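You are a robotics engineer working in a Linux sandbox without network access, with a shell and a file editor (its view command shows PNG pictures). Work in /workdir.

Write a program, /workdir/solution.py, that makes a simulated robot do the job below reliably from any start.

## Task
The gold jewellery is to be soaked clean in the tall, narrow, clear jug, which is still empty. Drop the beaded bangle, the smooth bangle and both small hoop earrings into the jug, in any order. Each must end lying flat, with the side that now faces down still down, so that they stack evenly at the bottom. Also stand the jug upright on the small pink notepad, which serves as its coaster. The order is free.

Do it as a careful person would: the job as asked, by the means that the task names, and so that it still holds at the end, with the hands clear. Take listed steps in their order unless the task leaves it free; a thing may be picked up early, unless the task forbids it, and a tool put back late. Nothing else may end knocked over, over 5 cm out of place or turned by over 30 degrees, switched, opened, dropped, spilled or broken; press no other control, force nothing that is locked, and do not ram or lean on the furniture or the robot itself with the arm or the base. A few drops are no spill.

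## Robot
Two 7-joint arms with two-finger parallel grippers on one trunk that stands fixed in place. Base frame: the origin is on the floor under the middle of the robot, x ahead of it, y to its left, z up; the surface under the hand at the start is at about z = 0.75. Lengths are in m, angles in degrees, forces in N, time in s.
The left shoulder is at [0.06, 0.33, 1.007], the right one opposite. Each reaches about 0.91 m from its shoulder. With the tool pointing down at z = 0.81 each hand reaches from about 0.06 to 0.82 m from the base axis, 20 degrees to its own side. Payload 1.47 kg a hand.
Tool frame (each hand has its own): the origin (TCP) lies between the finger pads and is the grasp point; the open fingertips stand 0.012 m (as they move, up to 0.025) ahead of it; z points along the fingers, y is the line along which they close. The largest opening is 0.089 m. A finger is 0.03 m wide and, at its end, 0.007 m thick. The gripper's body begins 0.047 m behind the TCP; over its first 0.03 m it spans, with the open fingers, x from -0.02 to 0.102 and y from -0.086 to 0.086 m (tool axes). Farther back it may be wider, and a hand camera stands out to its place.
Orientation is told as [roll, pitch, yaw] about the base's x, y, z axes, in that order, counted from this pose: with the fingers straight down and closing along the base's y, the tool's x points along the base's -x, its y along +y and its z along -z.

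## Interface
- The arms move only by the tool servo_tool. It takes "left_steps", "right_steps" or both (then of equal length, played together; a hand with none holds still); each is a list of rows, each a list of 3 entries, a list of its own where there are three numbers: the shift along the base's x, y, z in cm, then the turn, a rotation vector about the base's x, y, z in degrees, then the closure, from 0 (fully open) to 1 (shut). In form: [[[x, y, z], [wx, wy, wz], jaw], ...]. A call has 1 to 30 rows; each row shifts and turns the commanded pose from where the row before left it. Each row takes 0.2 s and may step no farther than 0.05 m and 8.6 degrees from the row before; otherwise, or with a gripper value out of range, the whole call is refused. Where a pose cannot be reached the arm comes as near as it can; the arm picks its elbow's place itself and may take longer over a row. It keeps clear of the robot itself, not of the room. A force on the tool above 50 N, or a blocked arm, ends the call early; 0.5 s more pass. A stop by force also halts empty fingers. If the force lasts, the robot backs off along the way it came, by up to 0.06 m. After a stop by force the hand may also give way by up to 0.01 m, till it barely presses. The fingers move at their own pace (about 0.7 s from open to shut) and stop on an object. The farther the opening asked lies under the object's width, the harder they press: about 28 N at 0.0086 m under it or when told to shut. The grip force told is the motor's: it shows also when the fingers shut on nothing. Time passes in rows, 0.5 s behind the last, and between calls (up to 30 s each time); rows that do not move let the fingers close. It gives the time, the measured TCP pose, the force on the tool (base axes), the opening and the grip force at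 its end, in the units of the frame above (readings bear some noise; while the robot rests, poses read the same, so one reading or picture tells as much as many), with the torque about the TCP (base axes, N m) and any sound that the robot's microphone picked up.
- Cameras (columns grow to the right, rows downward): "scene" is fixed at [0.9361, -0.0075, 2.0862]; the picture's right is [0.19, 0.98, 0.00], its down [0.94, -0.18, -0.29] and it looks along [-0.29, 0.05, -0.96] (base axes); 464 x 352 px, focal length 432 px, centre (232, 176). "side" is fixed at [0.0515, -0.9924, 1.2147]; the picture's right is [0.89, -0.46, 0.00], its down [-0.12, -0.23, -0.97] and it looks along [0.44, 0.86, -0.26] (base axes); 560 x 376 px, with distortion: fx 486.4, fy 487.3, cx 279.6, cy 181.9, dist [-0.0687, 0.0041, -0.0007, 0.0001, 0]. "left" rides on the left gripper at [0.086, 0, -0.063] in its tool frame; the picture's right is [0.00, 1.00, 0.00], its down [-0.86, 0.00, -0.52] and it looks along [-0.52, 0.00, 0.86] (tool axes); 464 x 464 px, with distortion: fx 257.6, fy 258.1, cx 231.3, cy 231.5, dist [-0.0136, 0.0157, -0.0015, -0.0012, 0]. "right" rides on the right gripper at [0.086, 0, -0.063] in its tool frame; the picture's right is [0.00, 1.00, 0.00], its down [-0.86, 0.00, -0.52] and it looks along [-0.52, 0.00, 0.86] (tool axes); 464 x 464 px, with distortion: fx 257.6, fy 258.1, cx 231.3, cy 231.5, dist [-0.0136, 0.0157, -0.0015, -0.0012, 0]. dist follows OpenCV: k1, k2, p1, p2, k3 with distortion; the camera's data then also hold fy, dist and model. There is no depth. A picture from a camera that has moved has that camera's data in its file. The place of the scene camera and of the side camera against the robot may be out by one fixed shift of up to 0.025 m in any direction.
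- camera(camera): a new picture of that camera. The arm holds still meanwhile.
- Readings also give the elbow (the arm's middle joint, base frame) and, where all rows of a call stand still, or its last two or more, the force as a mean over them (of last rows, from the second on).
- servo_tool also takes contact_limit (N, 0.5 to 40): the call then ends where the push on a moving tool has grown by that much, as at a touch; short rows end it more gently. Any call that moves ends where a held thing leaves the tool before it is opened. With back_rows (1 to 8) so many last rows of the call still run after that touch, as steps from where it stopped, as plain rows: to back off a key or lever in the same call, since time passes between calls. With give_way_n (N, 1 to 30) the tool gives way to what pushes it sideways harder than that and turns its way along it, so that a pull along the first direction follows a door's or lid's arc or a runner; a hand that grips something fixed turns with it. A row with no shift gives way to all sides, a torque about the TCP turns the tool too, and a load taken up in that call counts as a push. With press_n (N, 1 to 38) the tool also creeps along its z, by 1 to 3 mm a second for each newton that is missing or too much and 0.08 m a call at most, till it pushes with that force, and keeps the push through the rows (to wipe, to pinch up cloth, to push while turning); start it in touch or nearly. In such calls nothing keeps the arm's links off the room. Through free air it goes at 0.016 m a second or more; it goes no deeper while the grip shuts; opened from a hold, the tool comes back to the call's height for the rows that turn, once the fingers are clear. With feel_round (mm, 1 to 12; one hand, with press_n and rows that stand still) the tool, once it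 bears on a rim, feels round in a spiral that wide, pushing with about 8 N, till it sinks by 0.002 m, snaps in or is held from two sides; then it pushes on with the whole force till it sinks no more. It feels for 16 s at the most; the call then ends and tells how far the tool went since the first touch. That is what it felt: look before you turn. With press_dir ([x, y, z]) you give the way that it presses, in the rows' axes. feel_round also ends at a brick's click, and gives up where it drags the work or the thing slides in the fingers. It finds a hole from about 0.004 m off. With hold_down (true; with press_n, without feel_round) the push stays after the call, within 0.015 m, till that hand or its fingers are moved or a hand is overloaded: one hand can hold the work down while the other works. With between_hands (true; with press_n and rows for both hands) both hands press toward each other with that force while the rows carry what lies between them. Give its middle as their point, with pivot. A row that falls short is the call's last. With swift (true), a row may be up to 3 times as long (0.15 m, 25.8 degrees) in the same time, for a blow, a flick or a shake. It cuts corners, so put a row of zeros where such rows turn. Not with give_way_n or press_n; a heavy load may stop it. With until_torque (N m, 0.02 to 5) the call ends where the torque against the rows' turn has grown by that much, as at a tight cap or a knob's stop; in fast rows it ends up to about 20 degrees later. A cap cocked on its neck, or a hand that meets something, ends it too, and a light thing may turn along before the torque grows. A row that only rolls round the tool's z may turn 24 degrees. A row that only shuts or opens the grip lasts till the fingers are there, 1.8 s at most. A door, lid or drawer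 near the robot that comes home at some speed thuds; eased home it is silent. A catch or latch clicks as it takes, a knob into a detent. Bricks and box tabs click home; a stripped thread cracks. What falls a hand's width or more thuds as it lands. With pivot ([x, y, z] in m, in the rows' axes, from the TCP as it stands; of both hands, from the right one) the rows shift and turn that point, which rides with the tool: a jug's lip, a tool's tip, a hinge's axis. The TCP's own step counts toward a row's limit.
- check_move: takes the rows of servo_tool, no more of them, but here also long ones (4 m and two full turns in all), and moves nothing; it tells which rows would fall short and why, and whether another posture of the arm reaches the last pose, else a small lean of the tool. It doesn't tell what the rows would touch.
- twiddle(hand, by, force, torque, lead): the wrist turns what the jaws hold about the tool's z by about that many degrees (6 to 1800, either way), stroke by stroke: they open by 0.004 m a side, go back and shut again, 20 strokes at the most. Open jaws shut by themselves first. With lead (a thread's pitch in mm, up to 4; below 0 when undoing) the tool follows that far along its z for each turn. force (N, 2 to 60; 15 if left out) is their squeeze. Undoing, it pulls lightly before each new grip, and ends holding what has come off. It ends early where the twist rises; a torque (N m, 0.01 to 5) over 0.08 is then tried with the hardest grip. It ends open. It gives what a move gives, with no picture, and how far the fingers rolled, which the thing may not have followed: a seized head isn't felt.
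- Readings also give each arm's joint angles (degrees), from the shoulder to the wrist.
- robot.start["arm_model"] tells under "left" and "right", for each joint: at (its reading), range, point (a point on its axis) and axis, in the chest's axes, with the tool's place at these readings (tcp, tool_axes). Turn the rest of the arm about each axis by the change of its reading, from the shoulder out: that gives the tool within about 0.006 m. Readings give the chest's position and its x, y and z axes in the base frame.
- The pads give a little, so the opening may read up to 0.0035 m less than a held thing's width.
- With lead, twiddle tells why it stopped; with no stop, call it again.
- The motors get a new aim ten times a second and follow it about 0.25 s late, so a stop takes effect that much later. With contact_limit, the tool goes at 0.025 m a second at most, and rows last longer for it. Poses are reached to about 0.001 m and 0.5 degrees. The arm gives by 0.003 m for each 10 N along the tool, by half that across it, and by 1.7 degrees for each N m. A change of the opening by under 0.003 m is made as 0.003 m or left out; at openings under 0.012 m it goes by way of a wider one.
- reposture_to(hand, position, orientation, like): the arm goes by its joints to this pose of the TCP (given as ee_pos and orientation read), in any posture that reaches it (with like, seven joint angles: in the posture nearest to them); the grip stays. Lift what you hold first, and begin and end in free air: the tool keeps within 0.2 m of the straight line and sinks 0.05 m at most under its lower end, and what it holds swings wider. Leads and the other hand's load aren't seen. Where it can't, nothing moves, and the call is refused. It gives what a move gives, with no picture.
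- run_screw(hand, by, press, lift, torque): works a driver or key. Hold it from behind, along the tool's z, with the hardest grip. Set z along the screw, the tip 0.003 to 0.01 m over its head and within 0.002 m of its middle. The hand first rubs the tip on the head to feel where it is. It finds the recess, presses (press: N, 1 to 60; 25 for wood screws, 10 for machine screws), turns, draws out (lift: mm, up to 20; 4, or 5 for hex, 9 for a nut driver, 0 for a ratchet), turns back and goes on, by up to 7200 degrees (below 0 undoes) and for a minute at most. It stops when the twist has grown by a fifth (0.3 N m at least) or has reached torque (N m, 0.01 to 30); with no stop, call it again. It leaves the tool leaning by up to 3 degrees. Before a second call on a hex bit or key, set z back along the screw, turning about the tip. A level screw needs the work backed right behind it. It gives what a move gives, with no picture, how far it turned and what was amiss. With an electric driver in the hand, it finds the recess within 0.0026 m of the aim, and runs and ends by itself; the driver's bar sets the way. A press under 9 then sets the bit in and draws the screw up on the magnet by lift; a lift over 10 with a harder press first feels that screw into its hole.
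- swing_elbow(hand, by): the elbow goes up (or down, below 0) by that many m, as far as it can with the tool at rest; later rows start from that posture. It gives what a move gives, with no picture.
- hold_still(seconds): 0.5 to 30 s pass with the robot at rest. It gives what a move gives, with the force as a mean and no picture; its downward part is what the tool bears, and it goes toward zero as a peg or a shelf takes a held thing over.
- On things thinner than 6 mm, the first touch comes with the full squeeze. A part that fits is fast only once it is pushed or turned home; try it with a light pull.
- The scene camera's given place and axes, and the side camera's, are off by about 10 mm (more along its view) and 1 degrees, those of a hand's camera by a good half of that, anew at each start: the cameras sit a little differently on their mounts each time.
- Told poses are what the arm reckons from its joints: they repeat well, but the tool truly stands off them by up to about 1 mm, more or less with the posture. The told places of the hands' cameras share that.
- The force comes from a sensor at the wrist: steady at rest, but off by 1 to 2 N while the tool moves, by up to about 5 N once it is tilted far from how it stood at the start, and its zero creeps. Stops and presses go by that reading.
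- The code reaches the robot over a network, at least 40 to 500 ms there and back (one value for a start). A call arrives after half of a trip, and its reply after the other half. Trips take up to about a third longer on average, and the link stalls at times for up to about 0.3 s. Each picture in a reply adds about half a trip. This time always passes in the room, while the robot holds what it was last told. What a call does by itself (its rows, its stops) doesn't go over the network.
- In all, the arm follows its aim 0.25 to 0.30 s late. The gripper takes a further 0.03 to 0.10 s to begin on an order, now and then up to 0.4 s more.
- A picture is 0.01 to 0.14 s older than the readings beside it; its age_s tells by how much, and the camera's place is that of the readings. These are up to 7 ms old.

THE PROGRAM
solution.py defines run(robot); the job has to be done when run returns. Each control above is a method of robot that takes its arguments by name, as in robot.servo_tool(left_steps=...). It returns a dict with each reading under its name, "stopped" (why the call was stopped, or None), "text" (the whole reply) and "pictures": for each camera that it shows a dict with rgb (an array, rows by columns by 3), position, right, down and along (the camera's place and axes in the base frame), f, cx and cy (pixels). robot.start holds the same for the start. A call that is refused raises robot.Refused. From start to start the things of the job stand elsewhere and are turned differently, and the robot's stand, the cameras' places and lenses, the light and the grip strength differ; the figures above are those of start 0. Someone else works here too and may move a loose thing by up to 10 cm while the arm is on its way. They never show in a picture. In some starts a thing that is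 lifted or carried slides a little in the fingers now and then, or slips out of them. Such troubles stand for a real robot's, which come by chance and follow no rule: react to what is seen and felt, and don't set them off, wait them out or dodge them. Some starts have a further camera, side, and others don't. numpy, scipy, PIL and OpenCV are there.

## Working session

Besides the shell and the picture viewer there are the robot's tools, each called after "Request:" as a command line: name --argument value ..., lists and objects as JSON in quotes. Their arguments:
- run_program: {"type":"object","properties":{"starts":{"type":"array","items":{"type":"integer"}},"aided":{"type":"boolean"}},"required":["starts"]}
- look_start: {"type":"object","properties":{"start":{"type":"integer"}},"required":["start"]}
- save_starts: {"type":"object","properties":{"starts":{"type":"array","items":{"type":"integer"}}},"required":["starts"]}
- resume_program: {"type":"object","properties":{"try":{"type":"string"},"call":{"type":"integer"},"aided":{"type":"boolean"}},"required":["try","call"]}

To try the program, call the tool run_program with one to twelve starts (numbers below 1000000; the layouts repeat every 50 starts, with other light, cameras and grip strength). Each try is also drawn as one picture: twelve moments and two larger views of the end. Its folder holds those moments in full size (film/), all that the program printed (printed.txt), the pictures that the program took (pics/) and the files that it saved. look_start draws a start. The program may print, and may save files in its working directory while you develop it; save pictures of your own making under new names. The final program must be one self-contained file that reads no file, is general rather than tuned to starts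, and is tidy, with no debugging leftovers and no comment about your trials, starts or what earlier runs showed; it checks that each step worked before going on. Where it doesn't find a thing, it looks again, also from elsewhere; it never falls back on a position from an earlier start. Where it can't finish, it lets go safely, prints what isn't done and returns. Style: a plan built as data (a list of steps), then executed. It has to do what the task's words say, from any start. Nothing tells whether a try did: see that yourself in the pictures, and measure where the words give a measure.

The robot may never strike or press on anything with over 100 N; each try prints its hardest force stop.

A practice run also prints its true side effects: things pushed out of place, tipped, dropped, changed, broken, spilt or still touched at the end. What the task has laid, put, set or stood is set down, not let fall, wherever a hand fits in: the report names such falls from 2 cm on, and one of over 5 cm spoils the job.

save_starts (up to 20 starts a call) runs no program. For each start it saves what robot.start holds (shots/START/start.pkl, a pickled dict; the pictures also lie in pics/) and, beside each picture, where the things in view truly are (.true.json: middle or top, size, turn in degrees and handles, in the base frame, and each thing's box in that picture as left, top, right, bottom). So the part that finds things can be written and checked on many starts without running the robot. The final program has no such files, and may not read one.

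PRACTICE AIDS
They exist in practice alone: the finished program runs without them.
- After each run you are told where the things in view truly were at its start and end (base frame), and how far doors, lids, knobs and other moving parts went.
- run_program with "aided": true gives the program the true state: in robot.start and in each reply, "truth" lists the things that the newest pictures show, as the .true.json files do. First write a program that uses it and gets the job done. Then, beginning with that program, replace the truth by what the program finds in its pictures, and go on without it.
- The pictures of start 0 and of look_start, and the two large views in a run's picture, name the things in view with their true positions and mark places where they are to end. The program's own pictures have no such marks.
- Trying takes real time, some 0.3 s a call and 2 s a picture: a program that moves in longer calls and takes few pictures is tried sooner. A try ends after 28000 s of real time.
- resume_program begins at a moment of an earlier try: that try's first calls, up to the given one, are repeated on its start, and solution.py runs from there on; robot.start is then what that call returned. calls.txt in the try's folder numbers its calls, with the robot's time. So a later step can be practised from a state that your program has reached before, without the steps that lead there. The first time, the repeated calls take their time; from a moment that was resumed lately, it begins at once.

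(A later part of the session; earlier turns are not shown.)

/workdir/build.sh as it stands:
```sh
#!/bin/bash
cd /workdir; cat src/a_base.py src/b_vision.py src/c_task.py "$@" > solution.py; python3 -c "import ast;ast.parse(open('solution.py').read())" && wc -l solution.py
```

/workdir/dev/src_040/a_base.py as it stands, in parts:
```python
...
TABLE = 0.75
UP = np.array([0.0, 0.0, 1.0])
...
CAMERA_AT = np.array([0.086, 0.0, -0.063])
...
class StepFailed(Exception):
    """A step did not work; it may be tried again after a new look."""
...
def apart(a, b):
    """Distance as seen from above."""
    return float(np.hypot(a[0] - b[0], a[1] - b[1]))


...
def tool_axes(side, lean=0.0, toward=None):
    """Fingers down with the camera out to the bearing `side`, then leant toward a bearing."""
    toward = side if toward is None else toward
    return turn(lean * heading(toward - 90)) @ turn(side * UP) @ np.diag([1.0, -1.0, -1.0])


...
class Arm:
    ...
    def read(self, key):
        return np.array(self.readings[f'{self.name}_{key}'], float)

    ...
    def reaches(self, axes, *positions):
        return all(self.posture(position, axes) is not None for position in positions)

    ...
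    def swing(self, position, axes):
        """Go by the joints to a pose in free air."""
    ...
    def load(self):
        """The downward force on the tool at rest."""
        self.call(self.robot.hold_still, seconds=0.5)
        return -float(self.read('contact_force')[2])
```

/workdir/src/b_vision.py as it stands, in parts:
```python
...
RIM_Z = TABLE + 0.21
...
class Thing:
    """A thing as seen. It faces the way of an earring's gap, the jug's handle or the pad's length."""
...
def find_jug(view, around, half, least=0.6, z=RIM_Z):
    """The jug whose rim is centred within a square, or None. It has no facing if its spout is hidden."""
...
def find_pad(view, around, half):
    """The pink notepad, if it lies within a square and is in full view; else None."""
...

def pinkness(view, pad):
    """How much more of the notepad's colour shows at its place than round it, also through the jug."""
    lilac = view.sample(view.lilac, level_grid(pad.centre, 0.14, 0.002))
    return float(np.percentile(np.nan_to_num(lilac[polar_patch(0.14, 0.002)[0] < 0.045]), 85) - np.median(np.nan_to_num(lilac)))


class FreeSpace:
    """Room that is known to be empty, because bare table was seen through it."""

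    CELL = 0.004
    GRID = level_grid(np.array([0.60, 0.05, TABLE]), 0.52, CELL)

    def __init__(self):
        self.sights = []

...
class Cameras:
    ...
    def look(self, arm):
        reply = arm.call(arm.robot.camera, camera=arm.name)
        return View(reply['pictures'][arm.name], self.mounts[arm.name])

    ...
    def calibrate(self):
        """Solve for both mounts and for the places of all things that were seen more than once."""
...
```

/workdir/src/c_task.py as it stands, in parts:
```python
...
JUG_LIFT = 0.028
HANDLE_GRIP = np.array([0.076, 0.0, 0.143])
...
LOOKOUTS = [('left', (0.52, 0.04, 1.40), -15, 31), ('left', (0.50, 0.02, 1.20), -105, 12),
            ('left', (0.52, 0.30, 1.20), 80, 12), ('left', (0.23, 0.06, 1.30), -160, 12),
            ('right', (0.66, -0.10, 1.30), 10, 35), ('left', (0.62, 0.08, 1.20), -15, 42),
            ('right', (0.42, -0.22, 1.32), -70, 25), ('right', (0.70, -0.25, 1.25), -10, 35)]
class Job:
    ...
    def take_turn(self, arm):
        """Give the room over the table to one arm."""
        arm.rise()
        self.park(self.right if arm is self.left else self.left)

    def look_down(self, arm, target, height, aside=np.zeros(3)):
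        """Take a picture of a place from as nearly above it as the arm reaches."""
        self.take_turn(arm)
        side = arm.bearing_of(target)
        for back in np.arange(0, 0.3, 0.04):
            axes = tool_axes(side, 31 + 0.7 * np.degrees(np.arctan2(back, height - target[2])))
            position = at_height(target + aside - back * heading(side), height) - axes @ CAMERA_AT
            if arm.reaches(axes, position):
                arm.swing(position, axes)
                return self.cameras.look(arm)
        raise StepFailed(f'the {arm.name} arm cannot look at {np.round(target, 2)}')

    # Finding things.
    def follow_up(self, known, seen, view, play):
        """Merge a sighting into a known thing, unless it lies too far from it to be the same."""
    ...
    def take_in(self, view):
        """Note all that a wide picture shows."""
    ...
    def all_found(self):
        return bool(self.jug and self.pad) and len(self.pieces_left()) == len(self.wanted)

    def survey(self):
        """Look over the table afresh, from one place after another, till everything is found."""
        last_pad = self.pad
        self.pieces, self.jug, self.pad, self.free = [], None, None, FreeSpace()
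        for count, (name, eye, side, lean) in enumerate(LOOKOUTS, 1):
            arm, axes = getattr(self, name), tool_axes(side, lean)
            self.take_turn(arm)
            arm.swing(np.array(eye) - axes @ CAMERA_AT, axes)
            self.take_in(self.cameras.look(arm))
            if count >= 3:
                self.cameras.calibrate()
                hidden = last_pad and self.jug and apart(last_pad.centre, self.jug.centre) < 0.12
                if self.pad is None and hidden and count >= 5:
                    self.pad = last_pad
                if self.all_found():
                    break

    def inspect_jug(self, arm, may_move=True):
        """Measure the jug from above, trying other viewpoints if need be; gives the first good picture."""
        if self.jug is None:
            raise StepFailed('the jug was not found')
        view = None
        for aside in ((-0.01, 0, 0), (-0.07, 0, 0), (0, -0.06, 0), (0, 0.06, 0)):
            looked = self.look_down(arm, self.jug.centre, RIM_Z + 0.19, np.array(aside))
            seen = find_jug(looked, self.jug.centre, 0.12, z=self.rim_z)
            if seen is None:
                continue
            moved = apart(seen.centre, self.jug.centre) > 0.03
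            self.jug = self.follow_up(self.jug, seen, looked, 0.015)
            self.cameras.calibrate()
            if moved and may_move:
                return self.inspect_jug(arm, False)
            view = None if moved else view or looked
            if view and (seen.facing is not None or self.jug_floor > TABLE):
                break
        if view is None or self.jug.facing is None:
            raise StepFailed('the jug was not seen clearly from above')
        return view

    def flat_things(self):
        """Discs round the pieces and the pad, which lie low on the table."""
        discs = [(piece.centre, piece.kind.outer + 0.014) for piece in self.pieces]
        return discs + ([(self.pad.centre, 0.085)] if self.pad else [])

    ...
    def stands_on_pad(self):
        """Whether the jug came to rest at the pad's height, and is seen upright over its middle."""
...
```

```bash
cd /workdir && sed -n 381,720p src/c_task.py; cat dev/trace.py; cat dev/sum.sh
```

```text
        self.follow_up(piece, seen, view, 0.009)
        piece.facing = seen.facing
        self.cameras.calibrate()
        return view, seen

    def reach_for(self, piece, pick):
        """Bring the open fingers down round a piece, looking at it on the way, till they touch the table."""
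        arm = pick.arm
        self.take_turn(arm)
        arm.swing(pick.hover(piece), pick.axes)
        arm.jaws(pick.opening)
        view, _ = self.sight_piece(arm, piece)
        jug = find_jug(view, self.jug.centre, 0.11)
        if jug and apart(jug.centre, self.jug.centre) > 0.02:
            raise StepFailed('the jug has moved')
        arm.go(pick.ground(piece) + 0.11 * UP, pick.axes)
        touched = arm.feel_to(pick.ground(piece) + 0.024 * UP, 4, 0.005)
        if not touched:
            _, seen = self.sight_piece(arm, piece)
            piece.centre = (piece.centre + seen.centre) / 2
            ground = pick.ground(piece)
            arm.go(ground + 0.018 * UP, pick.axes)
            arm.feel_to(ground - 0.006 * UP, 3, 0.002)
            touched = arm.position[2] > ground[2] + 0.003
        if touched:
            self.failed_picks.append((piece.centre, pick.axes))
            raise StepFailed(f'the hand met something above the {piece.kind.name}')
        # The fingertips come forward as they close; they are to end just on the table.
        growth = tip_ahead(2 * piece.kind.outer - 0.002) - tip_ahead(pick.opening)
        arm.go(arm.position - pick.axes[:, 2] * (growth - 0.0007), pick.axes)

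    def feel_width(self, piece, pick):
        """The piece's width under a full squeeze.

        The smooth bangle has eight sides, and leaves the fingers most calmly when they hold it
        neither by two sides nor by two corners; the hand is turned till they do.
        """
        arm = pick.arm
        for way in (1, -1, -1, 0):
            width = arm.jaws(0)
            if not -0.008 < width - 2 * piece.kind.outer < 0.005:
                self.failed_picks.append((piece.centre, pick.axes))
                raise StepFailed(f'the fingers missed the {piece.kind.name}')
            turned = turn(way * (10 if width < 0.066 else 14) * UP) @ pick.axes
            if piece.kind is not SMOOTH or 0.0645 < width < 0.0671 or not way:
                break
            if arm.reaches(turned, arm.position, arm.position + 0.11 * UP):
                arm.jaws(0.076)
                arm.go(arm.position, turned)
                pick.axes = turned
        return width

    def grip_lightly(self, piece, pick):
        """Hold a piece with a few newtons: a hard squeeze would flick it over as it is let go."""
        arm, width = pick.arm, self.feel_width(piece, pick)
        under, step = 0.0008, 0.0002
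        for _ in range(10):
            arm.jaws(width + 0.005)
            reached, force = arm.jaws(width - under), arm.read('finger_force')
            if reached < width - under - 0.0008:
                width, under = self.feel_width(piece, pick), 0.0008
            elif force < 1.7:
                under += step
            elif force > 9:
                under, step = under - 0.00013, 0.0001
            else:
                return
        arm.jaws(width - 0.0015)

    def see_held(self, arm, piece, grip, most_skew=0.15):
        """Look at the piece in the fingers; gives the picture and the piece's centre."""
        view = self.cameras.look(arm)
        expected = arm.position + arm.orientation @ grip
        held = fit_held(view, piece.kind, expected, arm.orientation[:, 1])
        if held is None or apart(held[0], expected) > 0.007 or held[1] > most_skew:
            raise StepFailed(f'the {piece.kind.name} slipped')
        return view, held[0]

    def releases(self, piece):
        """Turns of the hand, each with the piece's offset from the jug's axis; the best first.

        The earrings go to opposite sides, gap outward, so that the bangles lie evenly on them.
        The smooth bangle goes onto the beaded one.
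        """
        spins, to_table = sorted(range(-180, 180, 10), key=abs), turn(self.jug.facing * UP)
        if piece.kind is not EARRING:
            offset = to_table @ self.landed.get(BEADED, np.zeros(3))
            return [(spin, offset / max(1, np.linalg.norm(offset) / 0.007)) for spin in spins]
        if EARRING in self.landed:
            sides = bearing(-to_table @ self.landed[EARRING]) + np.array([0, 30, -30, 60, -60, 90, -90])
            return [(side - piece.facing + spin, EARRING_ASIDE * heading(side)) for side in sides for spin in spins]
        offsets = [(spin, EARRING_ASIDE * heading(piece.facing + spin)) for spin in spins]
        upright = tool_axes(self.left.bearing_of(self.jug.centre))
        return sorted(offsets, key=lambda way: not self.left.reaches(upright, self.jug.centre - way[1] + 0.065 * UP))

    def plan_release(self, arm, piece, axes, grip):
        """The hand's axes over the jug and the piece's offset from the jug's axis."""
        for spin, offset in self.releases(piece):
            turned = turn(spin * UP) @ axes
            tcp = self.jug.centre + offset - turned @ grip
            if playable(arm, [(tcp + 0.04 * UP, turned), (tcp, turned)]):
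                return turned, offset
        raise StepFailed('the jug is out of reach')

    def sight_rim(self, view):
        rim = fit_rim(view, self.jug)
        if rim is None:
            raise StepFailed('the jug has moved')
        return rim

    def let_fall(self, arm, piece, grip, axes, offset):
        """Centre the piece over the jug, lower it level into the mouth and open the fingers."""
        height = RIM_Z + 0.002 + piece.kind.thick / 2
        arm.swing(at_height(self.jug.centre + offset, height + 0.033) - axes @ grip, axes)
        view, centre = self.see_held(arm, piece, grip)
        aim = at_height((self.sight_rim(view) + self.jug.centre) / 2 + offset, height)
        for _ in range(3):
            target = arm.position + aim - centre
            path = (at_height(target, max(target[2], arm.position[2] - 0.02)), target, target)
            arm.follow([(position, arm.orientation) for position in path], 0.015)
            view, centre = self.see_held(arm, piece, grip)
            self.sight_rim(view)
            if np.linalg.norm(aim - centre) < 0.0016:
                break
        if np.linalg.norm(aim - centre) > 0.004:
            raise StepFailed(f'the {piece.kind.name} could not be centred')
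        arm.jaws(OPEN)
        self.aimed = offset

    def put_back(self, piece, pick, origin):
        """Set whatever the fingers may still hold down where it was taken."""
        arm = pick.arm
        if arm.position[2] > origin[2] + 0.12:
            arm.rise(CARRY_Z)
            arm.swing(pick.hover(piece), pick.axes)
            arm.go(origin + 0.11 * UP, pick.axes)
        if arm.position[2] > origin[2] + 0.002:
            arm.go(origin + min(0.016, arm.position[2] - origin[2]) * UP, pick.axes)
            arm.feel_to(origin, 3, 0.002)
        arm.jaws(pick.opening)

    def drop(self, kind):
        """Take a piece of this kind from the table and drop it flat into the jug."""
        self.aimed = None
        self.stage_jug()
        if not any(view.mount is self.cameras.mounts['left'] and apart(view.pose()[0], self.jug.centre) < 0.1
                   and view.pose()[0][2] < 1.18 for view, _ in self.jug.sightings):
            self.inspect_jug(self.left)
        pieces = self.on_table(kind)
        if not pieces:
            raise StepFailed(f'no {kind.name} was found on the table')
        piece = max(pieces, key=lambda piece: (piece.kind is kind, -len(self.failures_at(piece)),
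                                               apart(piece.centre, self.left.shoulder)))
        pick = self.plan_pick(piece)
        if pick is None:
            self.failed_picks.append((piece.centre, TOOL_DOWN))
            raise StepFailed(f'the {kind.name} cannot be reached')
        arm = pick.arm
        self.reach_for(piece, pick)
        origin = arm.position
        try:
            self.grip_lightly(piece, pick)
            level = arm.orientation
            grip = (piece.centre - arm.position) @ level * [1, 0, 1]
            arm.go(origin + 0.016 * UP, pace=0.008)
            self.see_held(arm, piece, grip, 0.1)
            axes, offset = self.plan_release(arm, piece, level, grip)
            arm.follow([(origin + 0.11 * UP, pick.axes), (pick.hover(piece), pick.axes)], pace=0.045)
            self.let_fall(arm, piece, grip, axes, offset)
        except StepFailed:
            self.put_back(piece, pick, origin)
            raise
        self.pieces.remove(piece)

    def beaded_centre(self):
        offset = turn(self.jug.facing * UP) @ self.landed.get(BEADED, np.zeros(3))
        return at_height(self.jug.centre + offset, JUG_FLOOR + EARRING.thick + BEADED.thick / 2)

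    def dropped(self, kind):
        """Whether the gold on the jug's floor has grown by a piece, or the smooth bangle now covers the beads."""
        view = self.inspect_jug(self.left)
        gold = gold_area(view, self.jug)
        grown = gold > self.gold + 0.25 * 2 * np.pi * kind.radius * kind.thick
        if kind is SMOOTH and BEADED in self.landed:
            gone = self.aimed is not None or not self.on_table(kind)
            grown = gone and (grown or bead_pattern(view, self.beaded_centre()) < 0.8 * self.beads)
        if not grown:
            return False
        if kind is not SMOOTH and kind not in self.landed:
            ring = (fit_ring(view, kind, self.beaded_centre(), crowded=True) if kind is BEADED else
                    next((ring for ring in find_rings(view, self.jug.centre, 0.03, JUG_FLOOR) if ring.kind is kind), None))
            offset = at_height(ring.centre - self.jug.centre, 0) if ring else self.aimed
            self.landed[kind] = np.zeros(3) if offset is None else turn(-self.jug.facing * UP) @ offset
        self.gold, self.beads = gold, bead_pattern(view, self.beaded_centre())
        self.wanted.remove(kind)
        return True

    # Standing the jug on the notepad.

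    def grip_handle(self, arm, grip, axes):
        """Reach so far past the handle that it lies behind the pads and the tips prop the jug's wall.

        Gives the load that the empty hand read.
        """
        outward = heading(self.jug.facing)
        arm.swing(grip + 0.105 * UP + 0.012 * outward, axes)
        arm.jaws(0.055)
        if arm.feel_to(grip + 0.012 * UP + 0.012 * outward, 4, 0.005):
            raise StepFailed('the hand met something above the handle')
        unloaded = arm.load()
        for deeper in (0, 0.004, 0.008):
            arm.feel_to(grip - deeper * outward, 4, 0.003)
            if 0.007 < arm.jaws(0) < 0.019:
                return unloaded
            arm.jaws(0.055)
        raise StepFailed('the handle was missed')

    def carry_to_pad(self, arm, lean, spin, unloaded):
        """Carry the lifted jug in short legs; after each, feel that it hangs free and look at the pad."""
        centre, facing, width = self.jug.centre, self.jug.facing, arm.width
        grip, last_facing = HANDLE_GRIP + (JUG_LIFT + self.jug_floor - TABLE) * UP, facing + spin
        while True:
            if arm.load() - unloaded < 6.5 or abs(arm.width - width) > 0.0015:
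                raise StepFailed('the jug slipped in the fingers')
            if apart(centre, self.pad.centre) < 0.2:
                pad = find_pad(self.cameras.look(arm), self.pad.centre, 0.11)
                if pad and apart(pad.centre, self.pad.centre) > 0.03:
                    self.pad = pad
            way = apart(centre, self.pad.centre)
            if way < 0.002:
                return
            share = min(1, (0.1 if way > 0.22 else 0.05) / way)
            leg_end, leg_spin = centre + share * (self.pad.centre - centre), share * (last_facing - facing)
            if arm.feel_along(jug_path(centre, facing, leg_end, leg_spin, grip, tool_axes(180, lean))[1:], 4.5):
                raise StepFailed('the jug slipped in the fingers')
            centre, facing = leg_end, facing + leg_spin

    def stand_jug(self):
        """Carry the jug low over the table by its handle and set it down on the middle of the pad."""
        arm = self.right
        if self.jug is None or self.pad is None:
            raise StepFailed('the jug or the notepad was not found')
        self.stage_jug()
        view = self.look_down(arm, self.pad.centre, 1.16)
        self.inspect_jug(arm)
        self.pad = find_pad(view, self.pad.centre, 0.12) or self.pad
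        plan = plan_carry(arm, self.jug.centre, self.jug.facing, self.pad)
        if plan is None:
            raise StepFailed('the handle cannot be reached')
        lean, spin = plan
        rotation = turn(self.jug.facing * UP)
        grip, axes = at_height(self.jug.centre, self.jug_floor) + rotation @ HANDLE_GRIP, rotation @ tool_axes(180, lean)
        unloaded = self.grip_handle(arm, grip, axes)
        on_table = arm.position[2] - self.jug_floor + TABLE
        try:
            arm.go(grip + JUG_LIFT * UP, axes, pace=0.008)
            self.carry_to_pad(arm, lean, spin, unloaded)
        finally:
            arm.feel_to(at_height(arm.position, on_table - 0.006), 6, 0.002)
            facing = bearing(-arm.orientation[:, 0])
            centre = arm.position - HANDLE_GRIP[0] * heading(facing)
            on_pad = arm.position[2] > on_table + 0.004 and apart(centre, self.pad.centre) < 0.06
            self.jug_floor = PAD_Z if on_pad else TABLE
            self.jug = Thing('jug', at_height(centre, self.rim_z), facing)
            arm.jaws(0.06)
            arm.go(arm.position + 0.012 * (UP + heading(facing)), pace=0.01)
            arm.rise(grip[2] + 0.105)

    def stands_on_pad(self):
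        """Whether the jug came to rest at the pad's height, and is seen upright over its middle."""
        pink = pink_patch(self.inspect_jug(self.right), self.jug)
        if self.pad is None or self.jug_floor == TABLE or apart(self.jug.centre, self.pad.centre) > 0.018:
            return False
        if pink is not None and apart(pink, self.jug.centre) > 0.03:
            self.pad.centre = pink
            return False
        return True

    def clear_hands(self):
        for arm in (self.right, self.left):
            self.park(arm)

    def hands_are_clear(self):
        return all(arm.position[2] > CLEAR_Z for arm in (self.left, self.right))


# ---------------------------------------------------------------- the plan

@dataclass
class Step:
    name: str
    action: object
    check: object
    arguments: tuple = ()


PLAN = [
    Step('find the jug, the notepad and the jewellery', Job.survey, Job.all_found),
    Step('bring the jug within reach', Job.stage_jug, Job.jug_is_handy),
    Step('drop the first hoop earring into the jug', Job.drop, Job.dropped, (EARRING,)),
    Step('drop the second hoop earring into the jug', Job.drop, Job.dropped, (EARRING,)),
    Step('drop the beaded bangle into the jug', Job.drop, Job.dropped, (BEADED,)),
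    Step('drop the smooth bangle into the jug', Job.drop, Job.dropped, (SMOOTH,)),
    Step('stand the jug on the notepad', Job.stand_jug, Job.stands_on_pad),
    Step('take the hands away', Job.clear_hands, Job.hands_are_clear),
]
RETRIES_PER_STEP, RETRIES_IN_ALL = 4, 14


def attempt(job, step, look_first):
    """Try a step once and tell whether its check passes."""
    try:
        if look_first and step.action is not Job.survey:
            job.survey()
        step.action(job, *step.arguments)
    except StepFailed as failure:
        print(f'{step.name}: {failure}')
    try:
        return step.check(job, *step.arguments)
    except StepFailed as failure:
        print(f'{step.name}: {failure}')
        return False


def run(robot):
    job, retries_left, undone = Job(robot), RETRIES_IN_ALL, []
    for step in PLAN:
        done = attempt(job, step, False)
        for _ in range(min(RETRIES_PER_STEP, retries_left)):
            if done:
                break
            done, retries_left = attempt(job, step, True), retries_left - 1
        if not done:
            undone.append(step.name)
    print(f'Not done: {"; ".join(undone)}.' if undone else 'Done.')

# ---- development trace (not part of the final program)
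import pickle, time as _time
_LOG=[]; _T={}; _S={'elbow':0,'t':0}; _CAP=700
class _Cap(Exception): pass
def _truth(rd):
    t=rd.get('truth')
    if t is None: return
    t=t['things'] if isinstance(t,dict) else t
    for n in {u['name'] for u in t}:
        new=[u for u in t if u['name']==n]
        if n in ('spiral notepad','trinket dish') and n in _T and apart(new[0]['centre'],_T[n][0]['centre'])>.004: _w('   MOVED',n,_S['t'],_mm(np.array(new[0]['centre'])-_T[n][0]['centre']))
        _T[n]=new
_N={EARRING:'hoop earring',SMOOTH:'plain bangle',BEADED:'beaded bangle'}
def _near(p):
    c=[u for n in _N.values() for u in _T.get(n,[])]
    return min(c,key=lambda u:np.linalg.norm(np.array(u['centre'])-p)) if c else None
def _jug():
    if 'water jug' not in _T: return None
    j=_T['water jug'][0]; return np.array([*j['centre'][:2],RIM_Z])-.024*heading(j['yaw']),j['yaw'],j['tilt']
def _mm(v): return ','.join(f'{x*1000:.0f}' for x in v)
def _w(*a): _LOG.append(' '.join(map(str,a))); open('trace.txt','w').write('\n'.join(_LOG)+'\n')
def _wrap(cls,name,after=None,before=None):
    f=getattr(cls,name)
    def g(self,*a,**k):
        if before: before(self,*a,**k)
        r=f(self,*a,**k)
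        if after: after(self,r,*a,**k)
        return r
    setattr(cls,name,g)
    for st in PLAN:
        if st.action is f: st.action=g
        if st.check is f: st.check=g
def _note(arm,reply,control,**k):
    if 'time' in reply: _S['t']=reply['time']
    _truth(reply)
    if 'time' not in reply: return
    r=reply['stopped']
    _S['elbow']=max(_S['elbow'],reply['left_elbow'][1] if reply['time']>12 else 0)
    if r and 'changed by' not in r and not('left the tool' in r and arm.position[2]<.79 and arm.opening>arm.width-.0005): _w('   stop',reply['time'],arm.name,r[:70],arm.position)
    if 'heard' in reply.get('text','') and arm.opening<OPEN: _w('   heard',reply['time'],reply['text'][reply['text'].index('heard'):][:30].split('\n')[0],arm.position)
    if reply['time']>_CAP: raise _Cap()
_wrap(Arm,'call',_note)
_PICS=[]
def _look(c,v,arm):
    _PICS.append(dict(time=_S['t'],arm=arm.name,pos=arm.position,axes=arm.orientation,w=arm.width,mount=v.mount.copy(),truth=dict(_T),eye=np.array(v.picture['position']))); pickle.dump(_PICS,open('looks.pkl','wb'))
_wrap(Cameras,'look',_look)
def _survey(j,r):
    _w('survey t',_S['t'],'views',len(j.free.sights),[f"{p.kind.name[0]}{len(p.sightings)}({_mm((p.centre-_near(p.centre)['centre'])[:2]) if _near(p.centre) else p.centre.round(2)})" for p in j.pieces],'jug',j.jug and j.jug.centre[:2].round(3),j.jug and j.jug.facing and round(j.jug.facing),'pad',j.pad and j.pad.centre[:2].round(3))
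_wrap(Job,'survey',_survey)
_wrap(Job,'move_by_rim',lambda j,r,arm,poses:_w('rim',arm.name,'t',_S['t'],poses[0][0].round(2),poses[-1][0].round(2),len(poses)))
def _insp(j,v,arm):
    t=_jug()
    _w('  jug',arm.name,j.jug.centre[:2].round(3),*(('err',_mm((j.jug.centre-t[0])[:2]),round(wrap(j.jug.facing-t[1]))) if t else ()),f'q{j.jug.quality:.2f} gold {gold_area(v,j.jug)*1e6:.0f}')
_wrap(Job,'inspect_jug',_insp)
def _pick(j,piece,pick):
    _S['pk']=(piece,pick)
    _w('pick',piece.kind.name,piece.centre[:2].round(3),pick.arm.name,f'side {bearing(pick.axes[:,0]):.0f} lean {np.degrees(np.arcsin(pick.axes[2,0])):.0f} cost {j.pick_cost(piece,pick,j.free.intrusion(j.flat_things()+[(j.jug.centre,.075)])):.3f} t',_S['t'])
_wrap(Job,'reach_for',before=_pick)
def _sight(j,r,arm,piece):
    v,s=r; t=_near(piece.centre)
    _w('  sight',*(('ba',_mm((piece.centre-t['centre'])[:2]),'seen',_mm((s.centre-t['centre'])[:2]),round(wrap(s.facing-t['yaw'])) if piece.kind is EARRING else '','tilt',t['tilt']) if t else ()),s.kind.name[:2],f'q{s.quality:.2f}',f'post {post_side(v,s):.3f}' if piece.kind is EARRING else '')
_wrap(Job,'sight_piece',_sight)
def _gl0(j,piece,pick): _S['g']=[]
def _jaws(arm,w,o):
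    if 'g' in _S and (o<w-.0003 or arm.read('finger_force')>.6): _S['g'].append(f"{w*1000:.1f}/{float(arm.read('finger_force')):.1f}")
_wrap(Arm,'jaws',_jaws)
_wrap(Job,'grip_lightly',lambda j,r,p,k:_w('  grip',*_S.pop('g'),'z',k.arm.position[2],'Fz',k.arm.read('contact_force')[2]),_gl0)
def _held(j,r,arm,piece,grip,most=0):
    t=_near(r[1]); jg=_jug()
    _w('  held t',_S['t'],f"F {float(arm.read('finger_force')):.1f} off",_mm((r[1]-arm.position-arm.orientation@grip)@arm.orientation),*(('err',_mm(r[1]-t['centre']),'true tilt',t['tilt'],'from jug',_mm((np.array(t['centre'])-jg[0])) if jg else '') if t else ()))
_wrap(Job,'see_held',_held)
def _inside():
    jg=_jug()
    if not jg: return ''
    return ' '.join(f"{n[0]}({_mm((np.array(t['centre'])-jg[0])[:2])},{(t['centre'][2]-.758)*1000:.0f})t{t['tilt']}" for n in _N.values() for t in _T.get(n,[]) if apart(t['centre'],jg[0])<.06)
_wrap(Job,'dropped',lambda j,r,k:_w('dropped',r,'t',_S['t'],_inside(),'seen',_mm((turn(j.jug.facing*UP)@j.landed[k])[:2]) if k in j.landed and j.jug and j.jug.facing is not None else '',f'beads {j.beads:.3f}'))
_wrap(Job,'grip_handle',lambda j,r,arm,g,a:_w('handle w',arm.width,'off',_mm(arm.position-g),'F',arm.read('finger_force'),'unloaded',r))
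def _load(arm,r):
    if arm.opening==.045: _w('  unloaded',r)
    if arm.name=='right' and arm.opening==0:
        j=_T.get('water jug',[{}])[0]
        _w(f"  load t {_S['t']} {r:.1f} w {arm.width*1000:.1f} tq",(arm.read('ft_torque')@arm.orientation).round(2),'true tilt',j.get('tilt'),j.get('centre'))
_wrap(Arm,'load',_load)
def _feel(arm,r,*a,**k):
    if arm.name=='right' and arm.opening==0: _w('  down',r,arm.position[2])
    elif r and 'pk' in _S and arm is _S['pk'][1].arm and arm.position[2]<.9: _w('  touch',_mm((arm.position-_S['pk'][1].ground(_S['pk'][0]))*10),'/10 F',arm.read('contact_force'),'tq',arm.read('ft_torque'))
_wrap(Arm,'feel_to',_feel)
def _along(arm,r,poses,limit,*a):
    if limit==4.5 and r:
        j=_T.get('water jug',[{}])[0]; _w('  carry stop',_S['t'],arm.position,arm.read('contact_force'),arm.read('ft_torque'),arm.width,j.get('tilt'),j.get('centre'),arm.readings['stopped'][:80])
_wrap(Arm,'feel_along',_along)
def _stands(j,r):
    jg=_jug(); _w('stands',r,'t',_S['t'],'floor',j.jug_floor,*(('jug-pad',_mm((jg[0]-_T['spiral notepad'][0]['centre'])[:2]),'tilt',jg[2]) if jg and 'spiral notepad' in _T else ()),_inside())
_wrap(Job,'stands_on_pad',_stands)
_run=run; _print=print
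def print(*a): _w('!!',_S.get('t'),*a); _print(_S.get('t'),*a)
def run(robot):
    _truth(robot.start)
    try: _run(robot)
    except _Cap: print('CAP')
    _w('elbow',_S['elbow'],'cpu',round(_time.process_time()))
    if 'truth' in robot.start: _print([l for l in _LOG if l.startswith('stands')][-1:])
#!/bin/bash
# compact summary of a run's traces
for d in /workdir/runs/$1_start*; do echo "== $(basename $d)"; grep -E "^!!|stop|heard|MOVED|^stands|^pick.*lean [1-9]|^dropped True.*t([1-9][0-9]|[5-9])" $d/trace.txt | grep -v "Done\.$" | cut -c1-${2:-150}; done
```

```bash
cd /workdir && python3 - <<'EOF'
import re
p='src/b_vision.py'; s=open(p).read()
a=s.index('def pinkness'); b=s.index('class FreeSpace')
s=s[:a]+s[b:]
open(p,'w').write(s)

p='src/c_task.py'; s=open(p).read()
old=s[s.index('    def stands_on_pad'):s.index('    def clear_hands')]
new='''    def stands_on_pad(self):
        """Whether the jug came to rest at the pad's height, and its rim is seen over the pad's middle."""
        self.inspect_jug(self.right)
        return self.pad is not None and self.jug_floor > TABLE and apart(self.jug.centre, self.pad.centre) < 0.016

'''
s=s.replace(old,new)

old=s[s.index('        grip, last_facing = HANDLE_GRIP'):s.index("            way = apart(centre, self.pad.centre)")]
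new='''        grip, last_facing = HANDLE_GRIP + (JUG_LIFT + self.jug_floor - TABLE) * UP, facing + spin
        seen = None
        while True:
            if arm.load() - unloaded < 6.5 or abs(arm.width - width) > 0.0015:
                raise StepFailed('the jug slipped in the fingers')
            if apart(centre, self.pad.centre) < 0.2:
                # Seen past the jug, the pad counts as moved only once two pictures agree on it.
                before, seen = seen, find_pad(self.cameras.look(arm), self.pad.centre, 0.11)
                if before and seen and apart(before.centre, seen.centre) < 0.012 < apart(seen.centre, self.pad.centre) / 2:
                    self.pad = seen
'''
s=s.replace(old,new)

old=s[s.index('    def survey(self):'):s.index('    def flat_things')]
new='''    def survey(self):
        """Look over the table afresh, from one place after another, till everything is found."""
        last_jug, last_pad = self.jug, self.pad
        self.pieces, self.jug, self.pad, self.free = [], None, None, FreeSpace()
        for count, (name, eye, side, lean) in enumerate(LOOKOUTS, 1):
            arm, axes = getattr(self, name), tool_axes(side, lean)
            self.take_turn(arm)
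            arm.swing(np.array(eye) - axes @ CAMERA_AT, axes)
            self.take_in(self.cameras.look(arm))
            if count >= 3:
                self.cameras.calibrate()
                hidden = last_pad and self.jug and apart(last_pad.centre, self.jug.centre) < 0.12
                if self.pad is None and hidden and count >= 5:
                    self.pad = last_pad
                if self.all_found():
                    break
        if last_jug and self.jug is None:
            # The clear jug is faint from afar; the next close look begins where it last stood.
            self.jug, self.pad = Thing('jug', last_jug.centre, last_jug.facing, 0.0), self.pad or last_pad
        elif last_jug and self.jug.facing is None and apart(last_jug.centre, self.jug.centre) < 0.03:
            self.jug.facing = last_jug.facing

    def inspect_jug(self, arm, may_move=True):
        """Measure the jug from above, trying other viewpoints if need be; gives the first good picture."""
        if self.jug is None:
            raise StepFailed('the jug was not found')
        view = None
        for aside in ((-0.01, 0, 0), (-0.07, 0, 0), (0, -0.06, 0), (0, 0.06, 0)):
            looked = self.look_down(arm, self.jug.centre, RIM_Z + 0.19, np.array(aside))
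            seen = looked and find_jug(looked, self.jug.centre, 0.12, z=self.rim_z)
            if seen is None:
                continue
            moved, last_facing = apart(seen.centre, self.jug.centre) > 0.03, self.jug.facing
            self.jug = self.follow_up(self.jug, seen, looked, 0.015)
            self.cameras.calibrate()
            if moved and may_move:
                return self.inspect_jug(arm, False)
            if self.jug.facing is None and not moved:
                self.jug.facing = last_facing
            view = None if moved else view or looked
            if view and (seen.facing is not None or self.jug_floor > TABLE):
                break
        if view is None or self.jug.facing is None:
            raise StepFailed('the jug was not seen clearly from above')
        return view

'''
s=s.replace(old,new)
s=s.replace('''        """Take a picture of a place from as nearly above it as the arm reaches."""''','''        """A picture of a place from as nearly above it as the arm reaches; None if it is too far."""''')
s=s.replace('''        raise StepFailed(f'the {arm.name} arm cannot look at {np.round(target, 2)}')\n''','''        return None\n''')
s=s.replace('''        self.pad = find_pad(view, self.pad.centre, 0.12) or self.pad
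''','''        self.pad = (view and find_pad(view, self.pad.centre, 0.12)) or self.pad
''')
open(p,'w').write(s)
EOF
sed -i 's/^def _insp(j,v,arm):/def _insp(j,v,arm,*a):/' dev/trace.py
grep -n "look_down" src/*.py; ./build.sh dev/trace.py; cat runs/042_start11/trace.txt | tail -25 | cut -c1-170
```

```text
src/c_task.py:152:    def look_down(self, arm, target, height, aside=np.zeros(3)):
src/c_task.py:240:            looked = self.look_down(arm, self.jug.centre, RIM_Z + 0.19, np.array(aside))
src/c_task.py:633:        view = self.look_down(arm, self.pad.centre, 1.16)
1443 solution.py
  load t 224.7 9.0 w 13.7 tq [ 0.03 -0.56 -0.  ] true tilt 1 [0.496, -0.152, 0.881]
  load t 230.3 8.9 w 13.7 tq [ 0.02 -0.56 -0.02] true tilt 1 [0.578, -0.099, 0.881]
  load t 236.2 8.6 w 13.7 tq [-0.03 -0.6  -0.01] true tilt 1 [0.665, -0.046, 0.881]
  load t 239.8 8.9 w 13.3 tq [-0.01 -0.54 -0.02] true tilt 1 [0.706, -0.021, 0.881]
  load t 244.9 8.8 w 13.3 tq [ 0.03 -0.55 -0.02] true tilt 1 [0.75, 0.006, 0.881]
  load t 249.8 8.8 w 13.3 tq [ 0.04 -0.57 -0.02] true tilt 1 [0.792, 0.032, 0.881]
  load t 254.8 8.9 w 13.3 tq [-0.03 -0.56 -0.03] true tilt 1 [0.834, 0.059, 0.881]
  load t 259.2 8.9 w 13.3 tq [-0.01 -0.53 -0.02] true tilt 1 [0.852, 0.069, 0.881]
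  down True 0.9026
  jug right [0.866 0.089] err -2,-1 0 q1.00 gold 1261
stands False t 271.4 floor 0.759 jug-pad -0,2 tilt 0 h(-28,-8,11)t0 h(22,8,11)t0 p(1,-1,27)t0 b(0,0,19)t0
survey t 307.1 views 5 ['b3(-6,-8)', 'h2(13,2)', 'h3(6,-3)'] jug [0.865 0.086] None pad [0.838 0.105]
!! 312.2 stand the jug on the notepad: the jug was not seen clearly from above
!! 315.5 stand the jug on the notepad: the jug was not seen clearly from above
survey t 349.9 views 5 ['b4(-7,-7)', 'h2(12,3)', 'h2(6,-1)'] jug [0.867 0.088] None pad [0.838 0.105]
!! 355.8 stand the jug on the notepad: the jug was not seen clearly from above
!! 358.5 stand the jug on the notepad: the jug was not seen clearly from above
survey t 393.9 views 5 ['b3(-6,-7)', 'h2(12,3)', 'h1(3,-7)'] jug [0.866 0.089] None pad [0.838 0.105]
!! 399.3 stand the jug on the notepad: the jug was not seen clearly from above
!! 402.9 stand the jug on the notepad: the jug was not seen clearly from above
survey t 440.3 views 5 ['b3(-5,-9)', 'h3(12,1)', 'h2(4,-5)'] jug [0.869 0.088] None pad [0.838 0.105]
!! 444.6 stand the jug on the notepad: the jug was not seen clearly from above
!! 448.1 stand the jug on the notepad: the jug was not seen clearly from above
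!! 452.6 Not done: stand the jug on the notepad.
elbow 0.3442 cpu 103
```

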